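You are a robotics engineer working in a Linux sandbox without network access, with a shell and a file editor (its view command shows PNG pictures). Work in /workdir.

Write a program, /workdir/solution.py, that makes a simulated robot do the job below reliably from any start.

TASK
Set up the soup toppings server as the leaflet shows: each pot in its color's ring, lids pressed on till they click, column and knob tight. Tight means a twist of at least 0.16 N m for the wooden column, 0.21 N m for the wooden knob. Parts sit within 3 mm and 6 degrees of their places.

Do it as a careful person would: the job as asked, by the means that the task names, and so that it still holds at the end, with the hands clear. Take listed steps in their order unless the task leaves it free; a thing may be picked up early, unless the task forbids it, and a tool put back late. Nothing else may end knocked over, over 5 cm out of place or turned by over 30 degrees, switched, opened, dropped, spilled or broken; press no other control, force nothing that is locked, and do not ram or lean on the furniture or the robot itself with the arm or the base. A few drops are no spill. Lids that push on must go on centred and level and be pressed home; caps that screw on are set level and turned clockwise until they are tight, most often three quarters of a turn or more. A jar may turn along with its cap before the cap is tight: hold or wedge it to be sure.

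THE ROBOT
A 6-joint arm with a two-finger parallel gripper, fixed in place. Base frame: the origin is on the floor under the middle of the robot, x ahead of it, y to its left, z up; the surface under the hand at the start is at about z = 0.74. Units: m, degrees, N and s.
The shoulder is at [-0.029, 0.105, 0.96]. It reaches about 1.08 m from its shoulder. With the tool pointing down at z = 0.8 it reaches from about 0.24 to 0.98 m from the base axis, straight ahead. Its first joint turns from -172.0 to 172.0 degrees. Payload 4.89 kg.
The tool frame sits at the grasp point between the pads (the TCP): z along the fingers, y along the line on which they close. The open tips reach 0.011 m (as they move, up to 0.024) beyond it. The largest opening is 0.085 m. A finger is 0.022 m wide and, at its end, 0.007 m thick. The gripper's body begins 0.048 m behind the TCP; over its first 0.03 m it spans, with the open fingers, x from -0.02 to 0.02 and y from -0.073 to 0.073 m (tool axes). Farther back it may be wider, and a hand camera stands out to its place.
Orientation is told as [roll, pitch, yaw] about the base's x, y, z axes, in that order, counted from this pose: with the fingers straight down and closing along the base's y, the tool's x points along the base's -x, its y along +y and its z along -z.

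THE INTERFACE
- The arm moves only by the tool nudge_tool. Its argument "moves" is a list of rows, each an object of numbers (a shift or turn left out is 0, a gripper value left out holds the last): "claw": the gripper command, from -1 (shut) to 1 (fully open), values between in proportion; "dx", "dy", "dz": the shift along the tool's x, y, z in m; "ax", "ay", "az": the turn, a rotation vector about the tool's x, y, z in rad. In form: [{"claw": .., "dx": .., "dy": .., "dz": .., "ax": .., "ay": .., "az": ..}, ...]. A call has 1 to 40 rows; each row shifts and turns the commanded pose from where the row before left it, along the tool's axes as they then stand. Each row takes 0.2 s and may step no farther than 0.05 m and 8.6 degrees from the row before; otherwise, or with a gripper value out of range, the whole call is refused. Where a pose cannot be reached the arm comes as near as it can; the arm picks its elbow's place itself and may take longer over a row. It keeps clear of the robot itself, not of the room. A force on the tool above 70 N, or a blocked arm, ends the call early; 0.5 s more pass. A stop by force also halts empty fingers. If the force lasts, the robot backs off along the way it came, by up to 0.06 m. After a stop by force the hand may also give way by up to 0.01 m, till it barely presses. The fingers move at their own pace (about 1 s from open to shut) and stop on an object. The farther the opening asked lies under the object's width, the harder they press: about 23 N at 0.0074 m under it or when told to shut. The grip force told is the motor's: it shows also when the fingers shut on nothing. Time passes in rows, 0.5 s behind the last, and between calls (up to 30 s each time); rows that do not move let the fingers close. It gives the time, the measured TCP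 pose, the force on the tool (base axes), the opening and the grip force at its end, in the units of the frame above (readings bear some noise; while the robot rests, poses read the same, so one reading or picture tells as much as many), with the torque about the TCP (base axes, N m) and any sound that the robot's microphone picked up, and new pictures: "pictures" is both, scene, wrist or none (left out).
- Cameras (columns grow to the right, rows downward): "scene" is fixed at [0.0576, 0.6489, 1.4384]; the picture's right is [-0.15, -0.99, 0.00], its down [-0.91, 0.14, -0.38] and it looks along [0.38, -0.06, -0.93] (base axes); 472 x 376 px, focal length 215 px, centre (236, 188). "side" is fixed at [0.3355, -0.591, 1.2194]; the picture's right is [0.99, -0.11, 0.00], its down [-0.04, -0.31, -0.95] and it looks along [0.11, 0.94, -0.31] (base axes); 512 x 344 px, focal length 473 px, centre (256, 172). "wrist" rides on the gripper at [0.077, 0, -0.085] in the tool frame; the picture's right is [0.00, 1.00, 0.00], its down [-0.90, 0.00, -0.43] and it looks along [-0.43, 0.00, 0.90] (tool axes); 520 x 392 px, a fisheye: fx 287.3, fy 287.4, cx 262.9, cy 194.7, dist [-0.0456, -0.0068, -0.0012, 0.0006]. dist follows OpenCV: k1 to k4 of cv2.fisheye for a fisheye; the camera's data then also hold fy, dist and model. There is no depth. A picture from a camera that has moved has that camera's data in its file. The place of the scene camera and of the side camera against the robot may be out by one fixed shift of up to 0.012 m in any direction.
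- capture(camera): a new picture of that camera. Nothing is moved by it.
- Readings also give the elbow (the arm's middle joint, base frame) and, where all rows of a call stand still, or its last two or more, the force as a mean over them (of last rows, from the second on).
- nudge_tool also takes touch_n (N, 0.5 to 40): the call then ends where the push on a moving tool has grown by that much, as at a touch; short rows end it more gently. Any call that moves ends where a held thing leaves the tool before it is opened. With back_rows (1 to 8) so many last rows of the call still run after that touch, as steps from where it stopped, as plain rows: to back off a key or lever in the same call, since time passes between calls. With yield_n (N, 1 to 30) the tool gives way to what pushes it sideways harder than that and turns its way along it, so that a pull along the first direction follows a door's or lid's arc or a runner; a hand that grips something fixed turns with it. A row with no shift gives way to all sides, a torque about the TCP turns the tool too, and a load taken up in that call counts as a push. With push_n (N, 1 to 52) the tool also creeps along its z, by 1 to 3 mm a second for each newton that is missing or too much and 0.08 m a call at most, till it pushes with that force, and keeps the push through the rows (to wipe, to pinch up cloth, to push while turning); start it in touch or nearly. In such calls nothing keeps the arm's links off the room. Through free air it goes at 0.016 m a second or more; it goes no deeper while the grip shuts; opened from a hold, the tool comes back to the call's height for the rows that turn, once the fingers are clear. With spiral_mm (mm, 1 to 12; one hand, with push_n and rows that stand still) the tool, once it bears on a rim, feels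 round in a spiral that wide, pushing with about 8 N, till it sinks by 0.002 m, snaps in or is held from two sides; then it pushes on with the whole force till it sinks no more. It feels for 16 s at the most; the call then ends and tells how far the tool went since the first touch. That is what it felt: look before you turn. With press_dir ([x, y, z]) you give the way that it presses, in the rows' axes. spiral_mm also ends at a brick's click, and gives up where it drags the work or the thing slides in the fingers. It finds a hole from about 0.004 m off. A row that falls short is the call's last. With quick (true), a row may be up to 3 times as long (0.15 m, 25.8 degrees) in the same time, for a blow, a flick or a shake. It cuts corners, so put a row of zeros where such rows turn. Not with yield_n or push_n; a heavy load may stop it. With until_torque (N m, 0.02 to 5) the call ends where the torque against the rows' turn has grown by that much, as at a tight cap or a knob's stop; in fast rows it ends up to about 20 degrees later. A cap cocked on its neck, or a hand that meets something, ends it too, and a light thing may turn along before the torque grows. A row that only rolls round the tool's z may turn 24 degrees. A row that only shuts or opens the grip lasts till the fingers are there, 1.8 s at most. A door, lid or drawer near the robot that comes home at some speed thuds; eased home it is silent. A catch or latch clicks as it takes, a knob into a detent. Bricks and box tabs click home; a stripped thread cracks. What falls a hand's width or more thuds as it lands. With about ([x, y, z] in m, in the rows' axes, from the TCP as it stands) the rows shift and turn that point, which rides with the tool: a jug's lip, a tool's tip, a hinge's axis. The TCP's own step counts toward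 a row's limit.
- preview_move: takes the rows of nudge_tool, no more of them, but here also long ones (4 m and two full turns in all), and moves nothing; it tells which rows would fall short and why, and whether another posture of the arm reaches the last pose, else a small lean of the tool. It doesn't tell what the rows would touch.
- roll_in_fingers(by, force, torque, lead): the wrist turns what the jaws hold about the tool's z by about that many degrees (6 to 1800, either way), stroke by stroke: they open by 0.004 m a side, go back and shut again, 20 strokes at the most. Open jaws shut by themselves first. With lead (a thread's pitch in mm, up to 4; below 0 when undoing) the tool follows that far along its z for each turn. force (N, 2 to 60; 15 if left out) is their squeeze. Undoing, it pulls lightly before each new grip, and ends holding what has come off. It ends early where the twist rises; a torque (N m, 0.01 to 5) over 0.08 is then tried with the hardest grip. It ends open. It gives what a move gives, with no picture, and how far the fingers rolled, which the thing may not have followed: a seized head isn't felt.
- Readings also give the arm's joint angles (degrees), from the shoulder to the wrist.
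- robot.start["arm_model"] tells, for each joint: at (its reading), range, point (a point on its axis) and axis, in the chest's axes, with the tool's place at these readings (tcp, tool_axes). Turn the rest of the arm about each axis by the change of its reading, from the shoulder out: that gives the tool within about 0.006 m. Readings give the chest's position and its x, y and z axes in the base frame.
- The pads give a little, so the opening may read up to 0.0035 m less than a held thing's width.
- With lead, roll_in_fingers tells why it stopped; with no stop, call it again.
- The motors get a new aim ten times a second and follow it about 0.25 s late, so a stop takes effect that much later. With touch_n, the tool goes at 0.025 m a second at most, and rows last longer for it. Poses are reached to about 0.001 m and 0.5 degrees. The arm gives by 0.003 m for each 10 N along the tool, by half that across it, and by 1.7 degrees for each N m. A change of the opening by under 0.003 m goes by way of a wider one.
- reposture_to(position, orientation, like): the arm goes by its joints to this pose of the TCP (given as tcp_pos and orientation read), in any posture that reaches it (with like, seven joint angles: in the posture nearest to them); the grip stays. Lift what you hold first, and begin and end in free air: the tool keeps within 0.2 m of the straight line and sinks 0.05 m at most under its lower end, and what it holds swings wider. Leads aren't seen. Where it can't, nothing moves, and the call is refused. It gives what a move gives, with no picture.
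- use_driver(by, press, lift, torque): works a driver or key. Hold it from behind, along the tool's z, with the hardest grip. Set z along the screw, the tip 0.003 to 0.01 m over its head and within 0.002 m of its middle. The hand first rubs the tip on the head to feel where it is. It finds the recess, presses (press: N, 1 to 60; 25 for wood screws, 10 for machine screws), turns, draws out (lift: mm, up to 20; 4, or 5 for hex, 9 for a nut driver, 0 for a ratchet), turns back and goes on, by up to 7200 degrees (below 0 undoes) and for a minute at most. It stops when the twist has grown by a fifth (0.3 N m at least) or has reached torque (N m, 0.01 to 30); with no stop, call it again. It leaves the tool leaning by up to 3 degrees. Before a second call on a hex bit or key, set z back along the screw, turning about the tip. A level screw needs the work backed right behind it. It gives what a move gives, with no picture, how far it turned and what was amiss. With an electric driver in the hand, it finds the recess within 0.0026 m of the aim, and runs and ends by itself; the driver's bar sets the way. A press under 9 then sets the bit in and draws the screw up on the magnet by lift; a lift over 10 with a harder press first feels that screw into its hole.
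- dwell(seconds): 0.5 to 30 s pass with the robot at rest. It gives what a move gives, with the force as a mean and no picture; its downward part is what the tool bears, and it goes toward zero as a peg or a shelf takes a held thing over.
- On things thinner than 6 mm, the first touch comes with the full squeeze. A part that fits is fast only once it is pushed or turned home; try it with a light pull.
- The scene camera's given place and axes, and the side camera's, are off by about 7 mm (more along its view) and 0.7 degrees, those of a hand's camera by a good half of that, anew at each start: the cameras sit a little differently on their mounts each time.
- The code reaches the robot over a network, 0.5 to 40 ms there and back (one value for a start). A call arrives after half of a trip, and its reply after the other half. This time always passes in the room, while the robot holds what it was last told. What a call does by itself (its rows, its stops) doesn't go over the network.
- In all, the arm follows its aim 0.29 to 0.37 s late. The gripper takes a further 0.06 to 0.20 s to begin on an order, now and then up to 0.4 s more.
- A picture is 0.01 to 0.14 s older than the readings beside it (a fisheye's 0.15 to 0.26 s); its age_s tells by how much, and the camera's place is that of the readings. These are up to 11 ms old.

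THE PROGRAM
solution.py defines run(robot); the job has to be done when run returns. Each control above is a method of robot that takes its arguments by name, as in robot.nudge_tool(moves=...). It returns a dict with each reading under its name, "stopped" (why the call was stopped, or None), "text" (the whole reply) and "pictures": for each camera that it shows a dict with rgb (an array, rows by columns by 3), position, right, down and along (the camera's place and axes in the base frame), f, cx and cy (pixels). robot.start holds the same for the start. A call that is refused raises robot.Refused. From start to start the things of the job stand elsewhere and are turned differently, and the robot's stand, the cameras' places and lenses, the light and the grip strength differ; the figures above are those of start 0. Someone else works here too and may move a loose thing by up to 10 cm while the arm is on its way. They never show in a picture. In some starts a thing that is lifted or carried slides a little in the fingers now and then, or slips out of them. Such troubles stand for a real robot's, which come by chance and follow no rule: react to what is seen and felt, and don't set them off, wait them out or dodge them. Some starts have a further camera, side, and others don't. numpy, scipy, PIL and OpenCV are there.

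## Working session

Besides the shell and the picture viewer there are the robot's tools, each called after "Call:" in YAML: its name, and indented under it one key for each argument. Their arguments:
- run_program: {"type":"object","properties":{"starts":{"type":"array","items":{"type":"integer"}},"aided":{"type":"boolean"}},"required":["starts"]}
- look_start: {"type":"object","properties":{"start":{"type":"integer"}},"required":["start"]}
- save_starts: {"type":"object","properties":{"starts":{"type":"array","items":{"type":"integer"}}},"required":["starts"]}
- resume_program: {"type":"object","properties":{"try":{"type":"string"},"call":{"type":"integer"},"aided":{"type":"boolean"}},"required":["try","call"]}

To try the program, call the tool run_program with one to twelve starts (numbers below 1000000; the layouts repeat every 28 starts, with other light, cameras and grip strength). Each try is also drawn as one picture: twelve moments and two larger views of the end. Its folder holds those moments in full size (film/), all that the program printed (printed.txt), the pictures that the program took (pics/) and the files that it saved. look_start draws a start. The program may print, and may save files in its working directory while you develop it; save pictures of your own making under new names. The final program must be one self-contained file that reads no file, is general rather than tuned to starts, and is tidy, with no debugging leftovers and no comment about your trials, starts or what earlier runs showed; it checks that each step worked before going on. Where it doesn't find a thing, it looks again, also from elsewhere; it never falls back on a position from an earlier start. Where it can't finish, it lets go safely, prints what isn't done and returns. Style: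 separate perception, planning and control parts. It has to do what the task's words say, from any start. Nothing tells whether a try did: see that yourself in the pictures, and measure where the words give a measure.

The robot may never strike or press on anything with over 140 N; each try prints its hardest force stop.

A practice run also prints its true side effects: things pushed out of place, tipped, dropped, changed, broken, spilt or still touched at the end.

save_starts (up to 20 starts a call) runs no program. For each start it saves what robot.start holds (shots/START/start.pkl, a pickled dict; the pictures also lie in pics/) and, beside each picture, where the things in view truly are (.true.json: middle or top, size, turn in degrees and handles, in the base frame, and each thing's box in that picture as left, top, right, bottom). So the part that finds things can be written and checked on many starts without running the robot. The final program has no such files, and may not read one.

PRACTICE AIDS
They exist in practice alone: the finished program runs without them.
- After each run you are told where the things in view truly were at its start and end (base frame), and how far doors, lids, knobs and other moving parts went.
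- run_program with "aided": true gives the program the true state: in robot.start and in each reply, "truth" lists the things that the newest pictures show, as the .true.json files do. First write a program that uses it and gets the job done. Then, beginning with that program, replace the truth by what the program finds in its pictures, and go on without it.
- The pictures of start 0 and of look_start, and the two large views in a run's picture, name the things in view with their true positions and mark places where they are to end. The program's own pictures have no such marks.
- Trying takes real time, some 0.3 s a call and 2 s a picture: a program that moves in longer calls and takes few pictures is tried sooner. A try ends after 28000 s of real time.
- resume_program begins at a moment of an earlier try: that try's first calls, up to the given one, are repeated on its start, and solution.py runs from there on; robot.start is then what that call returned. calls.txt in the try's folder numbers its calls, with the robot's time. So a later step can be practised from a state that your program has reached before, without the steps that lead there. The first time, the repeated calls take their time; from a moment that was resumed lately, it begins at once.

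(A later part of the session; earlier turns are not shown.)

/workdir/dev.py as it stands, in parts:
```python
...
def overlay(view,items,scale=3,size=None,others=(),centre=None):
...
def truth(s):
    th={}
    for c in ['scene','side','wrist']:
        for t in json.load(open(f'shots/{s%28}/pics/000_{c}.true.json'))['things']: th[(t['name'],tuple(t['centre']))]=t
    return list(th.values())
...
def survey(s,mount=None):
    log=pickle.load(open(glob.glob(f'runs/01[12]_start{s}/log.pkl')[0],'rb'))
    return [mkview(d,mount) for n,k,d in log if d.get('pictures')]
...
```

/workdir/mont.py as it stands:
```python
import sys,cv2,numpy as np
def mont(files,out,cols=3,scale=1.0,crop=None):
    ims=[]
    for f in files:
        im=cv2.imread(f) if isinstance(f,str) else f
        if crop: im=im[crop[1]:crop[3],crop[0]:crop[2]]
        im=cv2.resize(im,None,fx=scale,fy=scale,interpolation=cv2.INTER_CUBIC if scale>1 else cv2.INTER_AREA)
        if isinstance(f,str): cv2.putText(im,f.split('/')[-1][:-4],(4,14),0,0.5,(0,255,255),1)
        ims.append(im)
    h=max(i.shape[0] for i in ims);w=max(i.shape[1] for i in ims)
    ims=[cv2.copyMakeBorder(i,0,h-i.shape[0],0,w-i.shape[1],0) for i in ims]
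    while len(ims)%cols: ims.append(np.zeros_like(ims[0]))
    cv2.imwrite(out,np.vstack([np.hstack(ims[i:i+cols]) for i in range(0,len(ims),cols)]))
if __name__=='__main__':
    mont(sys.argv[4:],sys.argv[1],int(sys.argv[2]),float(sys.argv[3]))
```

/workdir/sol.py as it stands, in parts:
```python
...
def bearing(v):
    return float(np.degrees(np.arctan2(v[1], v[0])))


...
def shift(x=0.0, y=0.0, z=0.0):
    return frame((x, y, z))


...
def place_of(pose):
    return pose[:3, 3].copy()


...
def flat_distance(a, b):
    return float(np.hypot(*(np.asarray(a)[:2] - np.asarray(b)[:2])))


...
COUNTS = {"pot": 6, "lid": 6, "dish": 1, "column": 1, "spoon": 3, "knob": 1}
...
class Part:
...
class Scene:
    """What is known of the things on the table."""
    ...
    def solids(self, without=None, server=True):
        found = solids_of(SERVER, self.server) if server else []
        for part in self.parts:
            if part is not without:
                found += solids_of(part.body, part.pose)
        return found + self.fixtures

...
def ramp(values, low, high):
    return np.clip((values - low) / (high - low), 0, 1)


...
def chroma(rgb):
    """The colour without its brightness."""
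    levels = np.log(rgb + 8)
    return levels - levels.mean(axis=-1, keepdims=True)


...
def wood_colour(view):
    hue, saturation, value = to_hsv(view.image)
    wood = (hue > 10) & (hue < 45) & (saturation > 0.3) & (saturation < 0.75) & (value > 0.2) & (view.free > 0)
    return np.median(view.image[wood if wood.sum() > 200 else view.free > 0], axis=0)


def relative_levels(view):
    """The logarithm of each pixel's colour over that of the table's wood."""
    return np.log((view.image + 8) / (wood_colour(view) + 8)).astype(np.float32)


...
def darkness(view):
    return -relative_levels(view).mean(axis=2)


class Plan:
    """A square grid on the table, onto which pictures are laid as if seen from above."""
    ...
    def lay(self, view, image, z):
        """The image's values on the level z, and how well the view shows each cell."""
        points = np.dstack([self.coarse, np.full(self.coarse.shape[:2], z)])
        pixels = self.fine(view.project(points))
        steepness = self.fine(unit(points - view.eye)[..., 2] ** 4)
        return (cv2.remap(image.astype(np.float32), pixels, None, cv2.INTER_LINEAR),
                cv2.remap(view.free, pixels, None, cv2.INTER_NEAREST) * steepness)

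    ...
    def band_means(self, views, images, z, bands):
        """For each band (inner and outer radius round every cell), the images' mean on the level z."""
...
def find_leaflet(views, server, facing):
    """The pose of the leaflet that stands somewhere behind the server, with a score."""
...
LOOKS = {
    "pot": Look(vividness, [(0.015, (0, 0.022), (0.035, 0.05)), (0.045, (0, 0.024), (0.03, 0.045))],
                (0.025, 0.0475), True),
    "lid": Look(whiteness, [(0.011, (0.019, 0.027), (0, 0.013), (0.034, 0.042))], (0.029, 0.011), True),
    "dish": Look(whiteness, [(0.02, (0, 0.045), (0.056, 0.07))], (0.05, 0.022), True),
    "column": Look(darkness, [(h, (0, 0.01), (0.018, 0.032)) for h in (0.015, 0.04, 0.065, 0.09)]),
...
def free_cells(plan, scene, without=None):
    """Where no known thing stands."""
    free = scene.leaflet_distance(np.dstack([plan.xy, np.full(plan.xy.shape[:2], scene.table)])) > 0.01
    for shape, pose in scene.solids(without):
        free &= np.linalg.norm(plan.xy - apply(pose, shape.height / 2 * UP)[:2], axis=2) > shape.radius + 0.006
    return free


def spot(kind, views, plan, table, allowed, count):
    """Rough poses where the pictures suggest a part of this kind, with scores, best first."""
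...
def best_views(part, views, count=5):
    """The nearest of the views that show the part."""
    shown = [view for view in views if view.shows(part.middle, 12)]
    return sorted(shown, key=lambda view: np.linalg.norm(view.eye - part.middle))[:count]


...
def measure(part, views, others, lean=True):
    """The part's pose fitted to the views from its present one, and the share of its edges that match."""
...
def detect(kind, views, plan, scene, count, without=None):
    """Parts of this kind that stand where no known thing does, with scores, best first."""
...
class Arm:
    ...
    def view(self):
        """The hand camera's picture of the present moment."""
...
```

View /workdir/v/surv2.png

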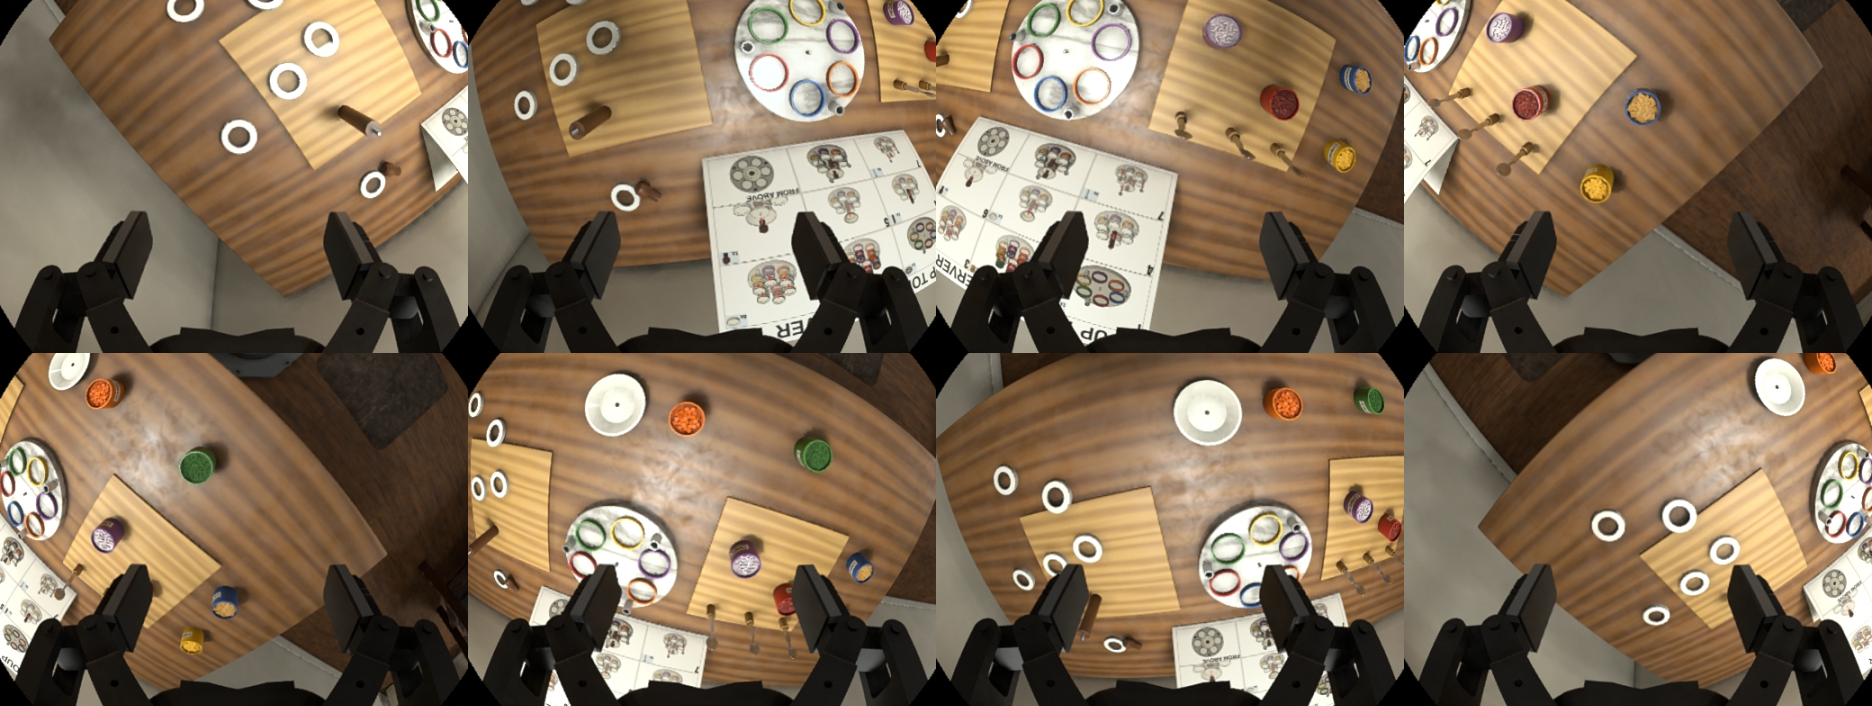

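```bash
cd /workdir && cat > t_dark2.py <<'E'
from dev import *
import sol,time,sys,os
CAL=pickle.load(open('calib.pkl','rb'))
def dk(view): return ramp(-relative_levels(view).mean(axis=2),0.0,0.9)
for k in ('column','knob','spoon'): LOOKS[k].feature=dk
ims=[]
for s in eval(os.environ.get('S','SURV')):
    if s==15: continue
    S,m=CAL[s];V=survey(s,m);T=truth(s);t0=time.time()
    sc=Scene(S);b=bearing(place_of(S)-[.06,0,0])
    sc.leaflet,ls=find_leaflet(V[:8],S,b)
    plan=Plan(place_of(S),.72)
    for t in T:
        k=t['name'].split()[-1]
        if k in('pot','dish'): sc.parts.append(Part(k,shift(*t['centre'][:2],t['foot_top_z'][0])))
    for kind,n in (('lid',6),('column',1)): sc.parts+=[p for p,_ in detect(kind,V,plan,sc,n)]
    for kind in ('spoon','knob'):
        line=f'{s} {kind}:';c=[]
        for pose,st in spot(kind,V,plan,sc.table,free_cells(plan,sc),8):
            p=Part(kind,pose,in_holder=kind=='spoon');vs=best_views(p,V)
            if not vs: continue
            p.pose,mt=measure(p,vs,sc.solids());c.append((mt*st,p,vs))
            t=min(T,key=lambda t:flat_distance(t['centre'],p.middle));d=flat_distance(t['centre'],p.middle)
            tag=t['name'].split()[-1][0] if d<.02 else '?'
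            line+=f" {tag}{st*100:.0f}/{mt*100:.0f}z{p.pose[2,3]*1000-740:.0f}n{len(vs)}"+(f'{place_of(p.pose)[:2].round(2)}' if tag=='?' and mt>.28 else '')
        c.sort(key=lambda x:-x[0])
        sc.parts+=[p for _,p,_ in c[:COUNTS[kind]]]
        if kind=='knob':
            _,p,vs=c[0];ims.append(overlay(vs[0],[(p.body,p.pose)],3,200))
        print(line,flush=True)
mont(ims,'v/knobs.png',8,1)
E
python3 - < t_dark2.py
```

```text
1 spoon: ?47/11z12n3 s44/59z8n5 ?41/22z-2n2 s40/58z8n3 ?40/13z10n5
1 knob: ?49/15z1n2 ?42/20z-28n3 ?42/19z-24n5 ?41/47z-1n5[0.81 0.12] ?36/8z1n1
2 spoon: p43/23z1n5 ?40/23z-1n2 s39/63z8n5 ?39/6z9n1
2 knob: ?39/15z-10n5 ?39/15z13n2 ?39/10z-7n2 ?36/10z0n1 ?33/13z-2n3
3 spoon: ?43/7z-6n2 ?42/16z3n5 ?39/5z-7n1 ?37/15z5n4 s35/42z8n5 ?34/6z5n5 ?32/2z6n2 s32/37z9n3
3 knob: ?46/9z-3n2 ?40/7z-6n2 ?37/30z-1n5[0.86 0.13] ?35/11z-2n1 ?34/12z-23n4 ?32/5z7n5 ?31/4z3n2 ?31/6z6n4
4 spoon: ?47/21z9n5 ?40/10z7n2 s37/56z7n5 s37/49z8n5
4 knob: ?43/10z7n4 ?40/11z-12n4 ?38/11z-1n2 ?36/20z-25n4 ?32/20z0n1 ?32/17z-6n1
5 spoon: ?48/19z10n5 ?43/19z-21n5 s42/54z8n5 p40/15z0n4 ?38/16z2n5
5 knob: ?40/14z9n1 ?38/10z11n2 ?36/7z-1n2 ?36/0z0n1 ?35/10z-16n3 ?34/8z-13n3
6 spoon: ?53/17z6n1 s45/65z7n5 ?45/7z14n1 s43/48z8n3 ?41/7z2n1
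6 knob: ?57/9z2n1 ?55/11z4n2 ?52/11z2n2 ?50/9z-1n2 ?41/20z-22n5 ?40/9z-0n2
7 spoon: s49/46z9n5 p48/27z-5n3 s46/63z8n5 ?45/16z6n1 s45/50z9n4 ?41/21z8n5
7 knob: ?53/24z-18n5 ?48/20z-24n3 ?45/11z3n2 ?43/21z-21n5 ?42/6z-3n3 ?41/53z7n5[0.76 0.35] ?40/12z8n1
8 spoon: ?46/17z-8n5 s44/52z8n5 ?44/22z0n3 ?37/18z-2n1
8 knob: ?53/12z-2n1 ?46/12z1n1 ?45/21z-18n5 ?43/10z-8n1 ?42/11z-3n5 ?36/14z11n1 p34/21z-25n5
9 spoon: s51/42z10n5 ?48/20z11n5 s46/48z9n5 ?44/9z4n2 ?43/13z-5n3 ?38/7z2n2
9 knob: ?58/12z4n1 ?50/8z1n2 ?48/7z1n1 ?46/7z-10n3 ?43/14z-2n2 ?43/7z-1n4 ?40/9z4n2 ?36/7z-15n3
10 spoon: s48/41z10n4 s48/44z10n5 s47/49z9n5 ?45/18z17n4 ?41/5z6n3 p38/30z5n4 ?35/6z2n3 ?34/22z-4n3
10 knob: ?51/38z7n4[0.9  0.26] ?46/7z1n4 ?42/7z-1n4 ?39/10z-19n4 ?38/9z1n3 ?37/5z-0n4 ?36/6z-0n4 ?35/10z2n3
11 spoon: ?54/10z4n2 ?53/6z1n1 ?49/16z-13n5 ?48/5z3n1 s48/56z8n5 ?47/6z0n1 s45/40z9n4 s44/54z9n5
11 knob: ?58/9z-1n2 ?57/22z-18n5 ?56/7z-1n3 ?56/6z2n3 ?49/12z-13n4 ?47/9z-0n2 ?46/12z-3n2 ?44/13z0n2
12 spoon: s43/47z8n5 ?35/19z5n5 s33/59z8n5 ?32/12z-11n5 s32/37z8n5
12 knob: ?44/13z-12n2 ?38/16z17n5 ?35/22z7n5 ?31/14z1n2 ?31/42z-1n5[0.75 0.23] ?30/9z1n2 ?28/6z-4n2
16 spoon: ?54/9z5n1 s48/49z8n5 ?48/8z4n1 ?46/15z19n5 s45/55z8n5 ?42/20z1n3 ?40/10z4n5
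16 knob: ?57/8z3n3 ?53/8z5n2 ?48/11z-1n3 ?46/55z7n5[0.61 0.27] ?45/9z4n2 ?41/15z-21n3 ?41/12z4n2
19 spoon: p43/29z10n5 s40/55z9n5 ?38/18z9n5 s37/54z8n4 s36/65z8n5
19 knob: ?40/15z-20n5 ?39/11z10n1 ?35/46z-0n5[ 0.71 -0.34] ?33/9z8n1 ?30/19z-4n5 ?29/23z-17n5 p28/18z-19n5
21 spoon: s49/59z8n5 s48/41z10n2 s47/58z9n5 ?41/11z0n5 ?35/25z9n3 ?35/12z4n5 ?35/14z-1n1 ?34/15z-1n4
21 knob: ?50/17z-16n5 ?44/44z0n3[1.04 0.27] ?38/11z-8n3 ?37/23z-17n5 ?36/13z4n2 p35/21z-16n4 ?34/13z-5n4 ?34/6z8n1
```

```bash
cd /workdir && cat > t_dark3.py <<'E'
from dev import *
import sol,time,sys,os
CAL=pickle.load(open('calib.pkl','rb'))
ims=[]
for s in [2,6,9]:
    S,m=CAL[s];V=survey(s,m)
    plan=Plan(place_of(S),.6)
    F=[darkness(v) for v in V]
    laid=[plan.lay(v,f,.74+.004+.03) for v,f in zip(V,F)]
    mn=np.min([np.where(w>0.01,val,9) for val,w in laid],axis=0);mn[mn==9]=0
    rgb=sum(plan.lay(v,v.image,.774)[0]*w[...,None]**2 for v,(_,w) in zip(V,laid))/(1e-9+sum(w**2 for _,w in laid)[...,None])
    ims+=[np.uint8(rgb[::-1,:,::-1]),cv2.cvtColor(np.uint8(np.clip(mn[::-1]*170+40,0,255)),cv2.COLOR_GRAY2BGR)]
mont(ims[::2]+ims[1::2],'v/a.png',3,1.2)
E
python3 - < t_dark3.py
```

```text
(no output)
```

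View /workdir/v/a.png

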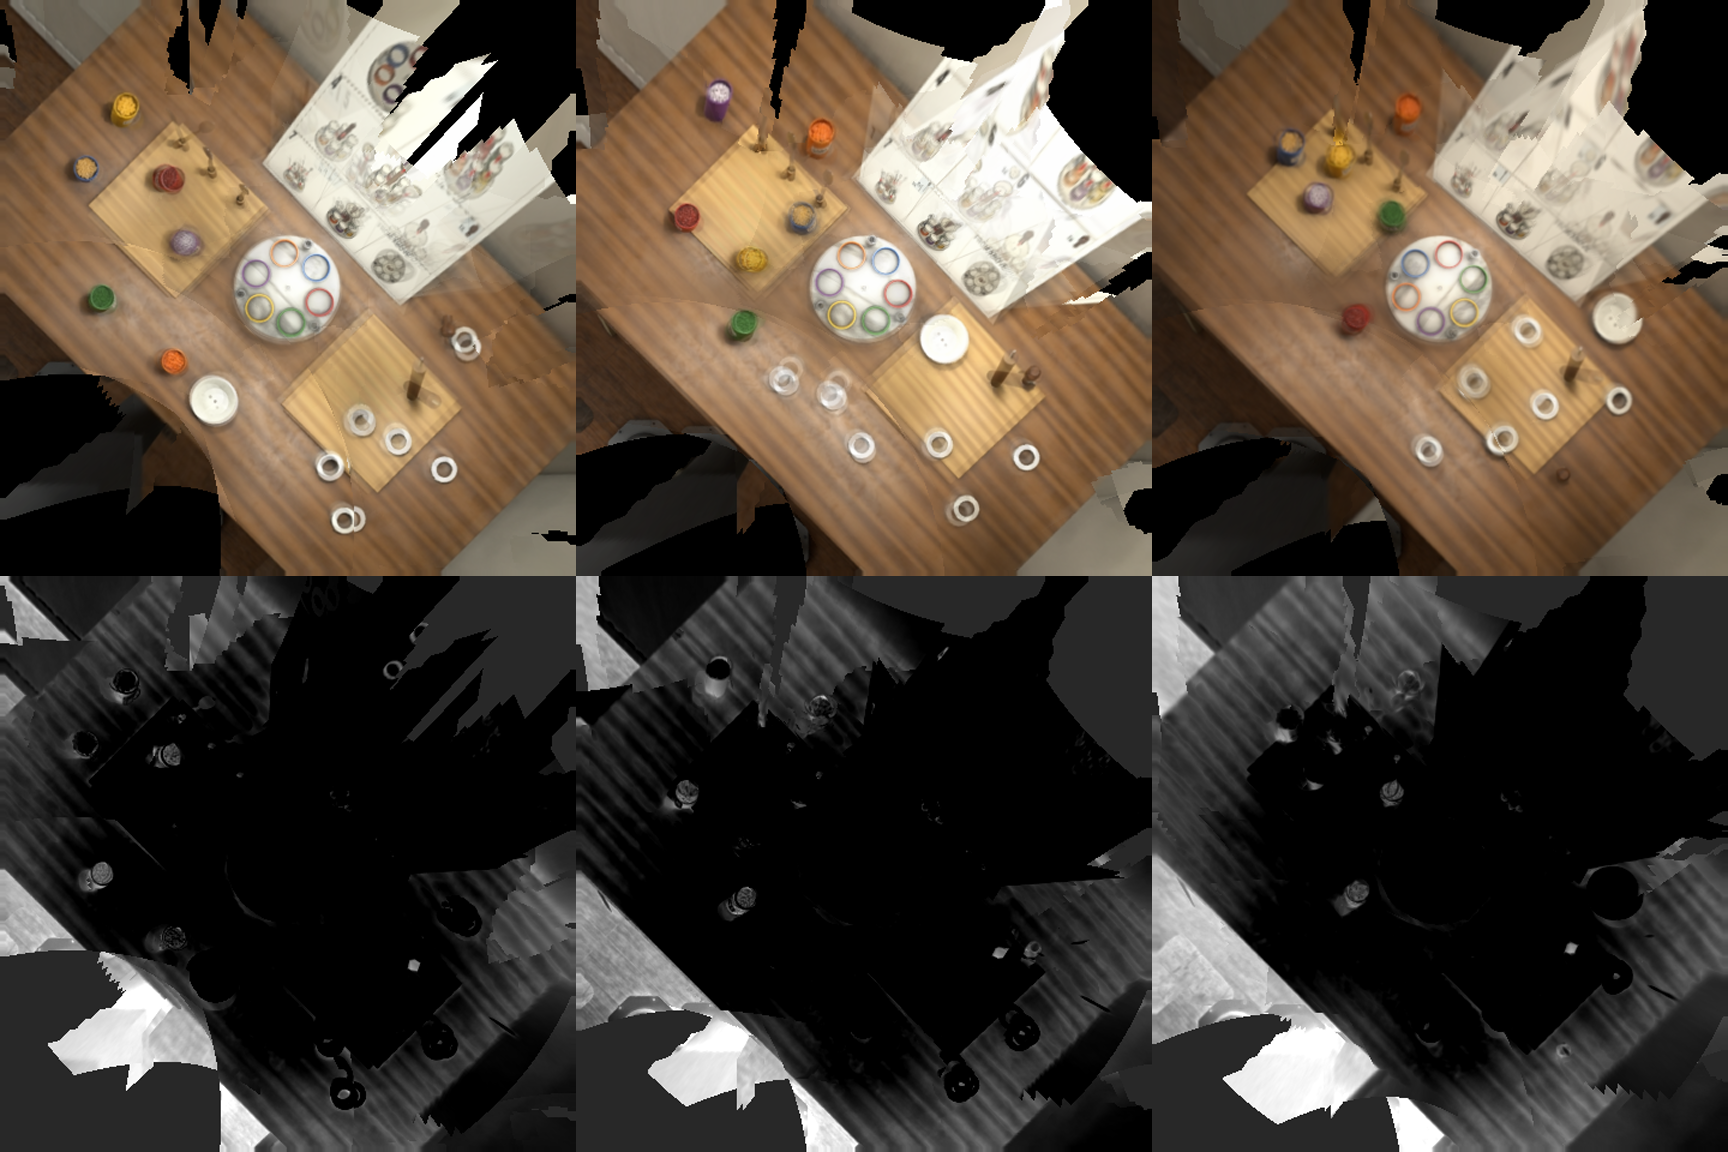

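```bash
cd /workdir && cat > t_dark2.py <<'E'
from dev import *
import sol,time,sys,os
CAL=pickle.load(open('calib.pkl','rb'))
def woodiness(view):
    levels=relative_levels(view)
    return ramp(levels.mean(axis=2),-0.9,-0.6)*ramp(np.linalg.norm(chroma(view.image)-chroma(wood_colour(view)),axis=2),0.4,0.25)
def dk(view):
    level=cv2.cvtColor(view.rgb,cv2.COLOR_RGB2GRAY)
    around=np.minimum(cv2.medianBlur(level,51), 1.15*wood_colour(view)@[.299,.587,.114])
    return ramp(np.log((around+8.)/(view.image@[.299,.587,.114]+8)),0.05,0.6)
for k in ('column','knob','spoon'): LOOKS[k].feature=dk
ims=[]
for s in eval(os.environ.get('S','SURV')):
    if s==15: continue
    S,m=CAL[s];V=survey(s,m);T=truth(s);t0=time.time()
    sc=Scene(S);b=bearing(place_of(S)-[.06,0,0])
    sc.leaflet,ls=find_leaflet(V[:8],S,b)
    plan=Plan(place_of(S),.72)
    on=plan.band_means(V,[woodiness(v) for v in V],.744,[(0,.05)])[0]>.4
    for t in T:
        k=t['name'].split()[-1]
        if k in('pot','dish'): sc.parts.append(Part(k,shift(*t['centre'][:2],t['foot_top_z'][0])))
    for kind,n in (('lid',6),('column',1)): sc.parts+=[p for p,_ in detect(kind,V,plan,sc,n)]
    for kind in ('spoon','knob'):
        line=f'{s} {kind}:';c=[]
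        for pose,st in spot(kind,V,plan,sc.table,free_cells(plan,sc)*on,8):
            p=Part(kind,pose,in_holder=kind=='spoon');vs=best_views(p,V)
            if not vs: continue
            p.pose,mt=measure(p,vs,sc.solids());c.append((mt*st,p,vs))
            t=min(T,key=lambda t:flat_distance(t['centre'],p.middle));d=flat_distance(t['centre'],p.middle)
            tag=t['name'].split()[-1][0] if d<.02 else '?'
            line+=f" {tag}{st*100:.0f}/{mt*100:.0f}z{p.pose[2,3]*1000-740:.0f}n{len(vs)}"+(f'{place_of(p.pose)[:2].round(2)}' if tag=='?' and mt>.28 else '')
        c.sort(key=lambda x:-x[0])
        sc.parts+=[p for _,p,_ in c[:COUNTS[kind]]]
        if kind=='knob':
            _,p,vs=c[0];ims.append(overlay(vs[0],[(p.body,p.pose)],3,200))
        print(line,flush=True)
mont(ims,'v/knobs.png',8,1)
E
python3 - < t_dark2.py
```

```text
1 spoon: ?69/5z8n1 s61/59z8n5 s57/58z8n3 s55/55z8n5 ?51/22z-1n2 ?48/14z10n5 ?48/10z6n1
1 knob: ?59/14z1n2 ?50/47z-1n5[0.81 0.12] ?46/19z-24n5 ?46/20z-28n3 ?45/9z11n2 ?43/7z-10n3 ?43/22z4n4
2 spoon: s58/63z8n5 ?54/22z-1n2 s52/53z8n5 p52/24z6n5 ?50/10z11n1 ?47/29z-6n3[0.15 0.86] s47/57z8n3
2 knob: ?58/14z8n1 ?50/13z6n2 ?44/16z-10n5 ?44/16z-25n4 ?43/13z-2n3 ?43/10z9n2 ?38/20z7n4 ?38/7z-9n3
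3 spoon: ?71/7z3n2 s57/42z8n5 s53/37z9n3 ?51/16z5n5 s49/38z9n4 ?49/9z11n1 ?42/10z8n5 ?41/15z4n4
3 knob: ?52/29z-1n5[0.86 0.13] ?49/9z-1n2 ?43/10z-5n2 ?42/11z-20n4 ?38/5z7n5 ?35/5z-6n3 ?34/16z0n5 ?34/14z8n5
4 spoon: ?63/7z11n1 s54/54z7n5 p53/20z3n2 s52/49z8n5 ?50/21z8n5 ?48/10z7n2
4 knob: ?59/12z-4n1 ?54/45z-1n5[0.86 0.35] ?50/11z-11n4 ?50/14z5n2 ?43/19z-24n4 ?42/18z-7n4
5 spoon: ?62/5z-1n1 s61/54z8n5 s56/43z8n2 s52/45z9n5 ?51/19z10n5 ?50/11z-1n2 p49/15z0n4 ?47/18z2n3
5 knob: ?55/41z-1n5[0.87 0.36] ?49/11z-1n1 ?46/14z-8n3 ?44/9z2n2 ?40/30z-10n5[0.34 0.31] ?40/15z-21n4 ?38/15z12n5
6 spoon: s59/62z8n5 s57/65z7n5 s57/48z8n3 ?54/6z2n1 ?53/15z-1n2 ?48/19z1n3 ?45/12z-5n5
6 knob: ?56/11z3n2 ?50/22z26n2 ?48/19z-22n5 ?41/11z3n3 ?41/52z7n5[0.81 0.41] ?38/12z0n2
7 spoon: ?71/6z-0n1 s66/46z9n5 s62/63z8n5 s61/50z9n4 ?55/18z7n2 ?53/17z9n4 ?52/25z3n3
7 knob: ?55/53z7n5[0.76 0.35] ?54/17z-7n1 ?53/20z-24n3 ?49/21z-20n5 ?46/12z8n1 ?44/10z0n2 ?44/29z-17n3[0.16 0.7 ] ?40/7z-6n2
8 spoon: s62/52z8n5 s53/39z8n3 ?52/22z0n3 ?52/17z-9n5 s51/45z8n5
8 knob: ?51/13z-8n1 ?48/14z-12n3 ?46/9z8n2 ?46/13z1n2 ?45/19z-18n5 ?41/11z-3n5 ?39/8z-6n1
9 spoon: s63/42z10n5 s63/48z8n5 ?52/7z5n2 ?46/18z-1n4 ?42/13z11n4 ?41/10z10n1 ?40/12z-5n5
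9 knob: ?50/7z-10n3 ?44/19z-17n5 ?44/7z-1n1 ?43/23z-18n4 ?41/10z1n2 ?37/9z-2n4 ?36/7z-8n2 ?36/31z-1n5[0.68 0.21]
10 spoon: s67/44z10n5 s65/50z9n5 s65/41z10n4 ?55/18z17n4 ?52/8z3n5 ?49/10z10n2 p49/30z-4n4 ?45/10z6n5
10 knob: ?60/38z7n4[0.9  0.26] ?46/9z11n5 ?46/11z6n3 ?46/10z4n3 p42/22z-18n4 ?41/10z-3n2 ?40/16z-17n5 ?40/16z-22n4
11 spoon: s65/56z8n5 s61/40z9n3 ?60/6z0n1 s60/48z9n5 ?57/6z-1n1 ?52/17z15n4 ?48/11z10n2 ?46/16z1n3
11 knob: ?59/7z-1n3 ?55/52z8n5[0.75 0.23] ?53/10z-2n2 ?52/11z-12n4 ?45/15z-4n5 ?42/11z-6n2 ?37/15z6n2 ?36/17z5n5
12 spoon: s56/47z8n5 s51/59z8n5 ?48/3z12n1 s48/37z8n5 ?47/10z8n1 p45/41z3n2 ?45/19z5n5
12 knob: ?49/22z7n5 ?43/12z5n2 ?42/11z8n1 ?42/12z-7n1 ?39/17z17n4 ?37/16z17n5 ?37/9z-2n4
16 spoon: s64/55z8n5 s63/49z8n5 ?60/13z22n1 s55/42z9n3 ?53/15z19n5 ?47/15z2n2 ?46/7z8n1 ?45/11z0n5
16 knob: ?59/55z7n5[0.61 0.27] ?58/6z2n3 ?58/14z-20n3 ?51/17z-19n5 ?45/25z-14n5 ?43/9z22n2 ?36/10z1n2 ?31/15z21n5
19 spoon: s56/55z9n5 ?55/8z12n1 s54/54z8n4 s53/65z8n5 ?53/3z10n1 p46/19z9n5 ?45/18z9n5 ?44/16z1n4
19 knob: ?50/11z8n1 ?43/16z-20n5 ?42/23z-17n5 ?40/46z-0n5[ 0.71 -0.34] p38/21z6n5 ?37/15z-8n1 ?33/7z-4n3 ?33/12z-21n4
21 spoon: s67/59z8n5 s64/58z9n5 s63/41z10n2 ?44/13z5n2 ?42/16z5n3 ?42/16z1n2 p41/21z-1n4 ?40/25z9n3
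21 knob: ?53/44z0n3[1.04 0.27] ?52/14z-10n5 ?48/11z-8n3 ?41/22z-16n5 ?39/16z13n2 ?39/9z6n2 ?36/8z-8n2 ?34/13z4n2
```

```bash
cd /workdir && sed -e "s/^        if kind=='knob':/        if kind=='knob':\n            laid=[plan.lay(v,v.image,.774) for v in V];rgb=sum(a*w[...,None]**2 for a,w in laid)\/(1e-9+sum(w**2 for _,w in laid)[...,None]);im=np.uint8(rgb[:,:,::-1]*(0.5+0.5*on*free_cells(plan,sc))[...,None]).copy()\n            for _,p,_ in c: cv2.circle(im,tuple(np.int32((p.pose[:2,3]-plan.xy[0,0])\/plan.cell)),9,(0,255,0),1)\n            ims.append(im[::-1])\n        if 0:/" -e "s/mont(ims,'v\/knobs.png',8,1)/mont(ims,'v\/a.png',3,1.1)/" t_dark2.py > /tmp/t.py && S='[2,8,12]' python3 - < /tmp/t.py >/dev/null
```

```text
(no output)
```

View /workdir/v/a.png

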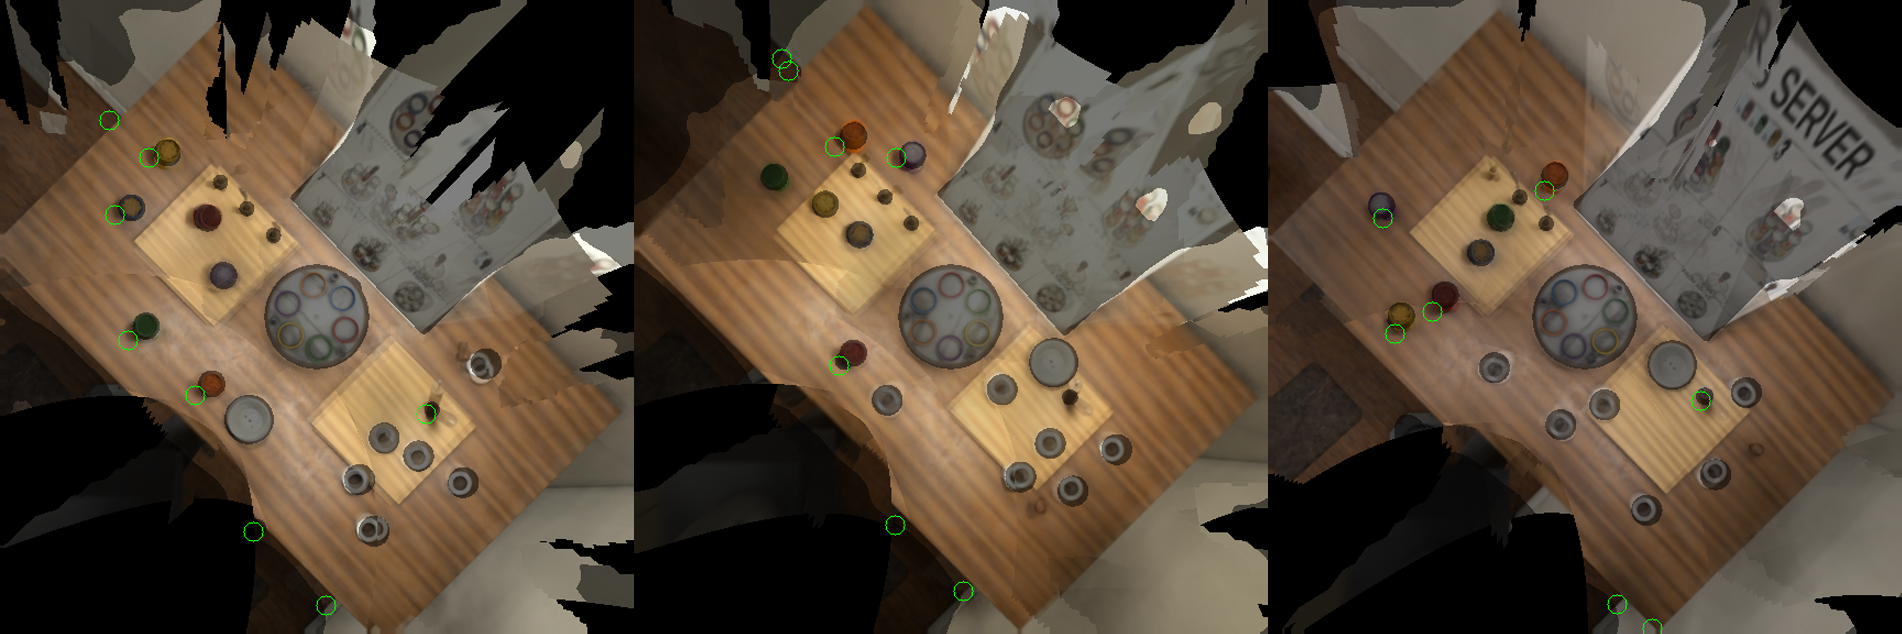

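```bash
cd /workdir && cat > t_dark2.py <<'E'
from dev import *
import sol,time,sys,os
CAL=pickle.load(open('calib.pkl','rb'))
def woodiness(view):
    levels=relative_levels(view)
    return ramp(levels.mean(axis=2),-0.9,-0.6)*ramp(np.linalg.norm(chroma(view.image)-chroma(wood_colour(view)),axis=2),0.4,0.25)
def dk(view):
    level=cv2.cvtColor(view.rgb,cv2.COLOR_RGB2GRAY)
    around=np.minimum(cv2.medianBlur(level,51), 1.15*wood_colour(view)@[.299,.587,.114])
    return ramp(np.log((around+8.)/(view.image@[.299,.587,.114]+8)),0.05,0.6)
for k in ('column','knob','spoon'): LOOKS[k].feature=dk
LOOKS['knob'].rim=(.014,.036)
ims=[];out={}
for s in eval(os.environ.get('S','SURV')):
    if s==15: continue
    S,m=CAL[s];V=survey(s,m);T=truth(s);t0=time.time()
    sc=Scene(S);b=bearing(place_of(S)-[.06,0,0])
    sc.leaflet,ls=find_leaflet(V[:8],S,b)
    plan=Plan(place_of(S),.72)
    on=plan.band_means(V,[woodiness(v) for v in V],.744,[(0,.05)])[0]>.4
    for t in T:
        k=t['name'].split()[-1]
        if k in('pot','dish','spoon'): sc.parts.append(Part(k,shift(*t['centre'][:2],t['foot_top_z'][0])))
    for kind,n in (('lid',6),('column',1)): sc.parts+=[p for p,_ in detect(kind,V,plan,sc,n)]
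    for kind in ('knob',):
        line=f'{s} {kind}:';c=[];t0=time.time()
        for i,(pose,st) in enumerate(spot(kind,V,plan,sc.table,free_cells(plan,sc)*on,20)):
            p=Part(kind,pose,in_holder=kind=='spoon');vs=best_views(p,V)
            if not vs: continue
            p.pose,mt=measure(p,vs,sc.solids());c.append((mt*st,p,vs,i,st,mt))
        c.sort(key=lambda x:-x[0])
        for _,p,vs,i,st,mt in c[:4]: line+=f" #{i} {st*100:.0f}/{mt*100:.0f}z{p.pose[2,3]*1000-740:.0f}n{len(vs)}{place_of(p.pose)[:2].round(2)}"
        _,p,vs=c[0][:3];ims.append(overlay(vs[0],[(p.body,p.pose)],3,200))
        print(line,round(time.time()-t0),flush=True)
mont(ims,'v/knobs.png',8,1)
E
python3 - < t_dark2.py
```

```text
1 knob: #0 40/47z-1n5[0.81 0.12] #4 31/24z5n4[0.77 0.27] #2 34/20z-28n3[0.17 0.75] #6 31/19z-24n5[0.24 0.48] 8
2 knob: #4 29/20z7n4[0.77 0.27] #10 22/25z2n5[0.85 0.4 ] #11 22/23z9n5[0.79 0.26] #3 30/14z2n2[0.09 0.46] 10
3 knob: #0 38/29z-1n5[0.86 0.13] #4 27/16z-1n5[0.44 0.55] #13 20/20z-16n3[0.29 0.8 ] #3 28/14z8n5[0.77 0.26] 9
4 knob: #1 44/45z-1n5[0.86 0.35] #10 26/20z-0n1[-0.02  0.33] #4 31/15z-3n4[0.09 0.59] #14 20/22z9n2[-0.02  0.53] 8
5 knob: #0 41/41z-1n5[0.87 0.36] #1 35/15z12n5[0.77 0.26] #4 23/13z7n4[0.28 0.78] #11 21/14z5n2[0.   0.57] 7
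6 knob: #1 39/52z7n5[0.81 0.41] #3 32/17z-7n2[0.15 0.97] #4 32/17z1n5[0.19 0.49] #10 21/22z15n1[ 0.61 -0.12] 7
7 knob: #0 50/52z7n5[0.76 0.35] #5 29/22z-25n4[0.15 0.71] #2 34/17z7n4[0.7  0.35] #6 27/21z5n5[0.33 0.88] 8
8 knob: #7 27/31z-1n4[ 0.67 -0.01] #2 32/15z-10n3[0.21 0.82] #5 28/16z8n5[0.37 0.77] #10 24/19z8n1[-0.    0.31] 9
9 knob: #1 33/30z-1n5[0.68 0.21] #2 31/19z-17n5[0.7  0.42] #8 23/18z1n1[ 0.58 -0.1 ] #3 31/11z14n5[0.2  0.83] 9
10 knob: #0 46/38z7n4[0.9  0.26] #3 31/18z14n3[0.21 0.81] #7 25/22z-18n4[0.49 0.89] #2 32/17z17n5[0.79 0.29] 10
11 knob: #0 55/51z7n4[0.75 0.23] #9 20/22z-15n4[0.32 0.83] #6 23/17z-15n4[0.09 0.75] #8 22/18z-5n3[0.32 0.93] 9
12 knob: #0 38/42z-1n5[0.75 0.23] #6 27/21z6n5[0.63 0.35] #2 29/17z17n4[-0.09  0.76] #3 28/15z4n4[0.04 0.56] 8
16 knob: #0 58/55z7n5[0.61 0.27] #19 16/42z-5n1[0.88 0.97] #2 32/14z-19n3[0.17 0.46] #12 18/23z-14n4[0.38 0.8 ] 9
19 knob: #0 43/46z-0n5[ 0.71 -0.34] #3 25/23z-17n5[ 0.69 -0.2 ] #6 22/25z3n4[0.76 0.57] #2 29/16z4n5[ 0.68 -0.22] 8
21 knob: #0 39/44z0n2[1.04 0.27] #3 27/22z-2n2[0.31 0.82] #5 24/22z-18n5[0.38 0.43] #1 32/16z-11n5[0.28 0.4 ] 9
```

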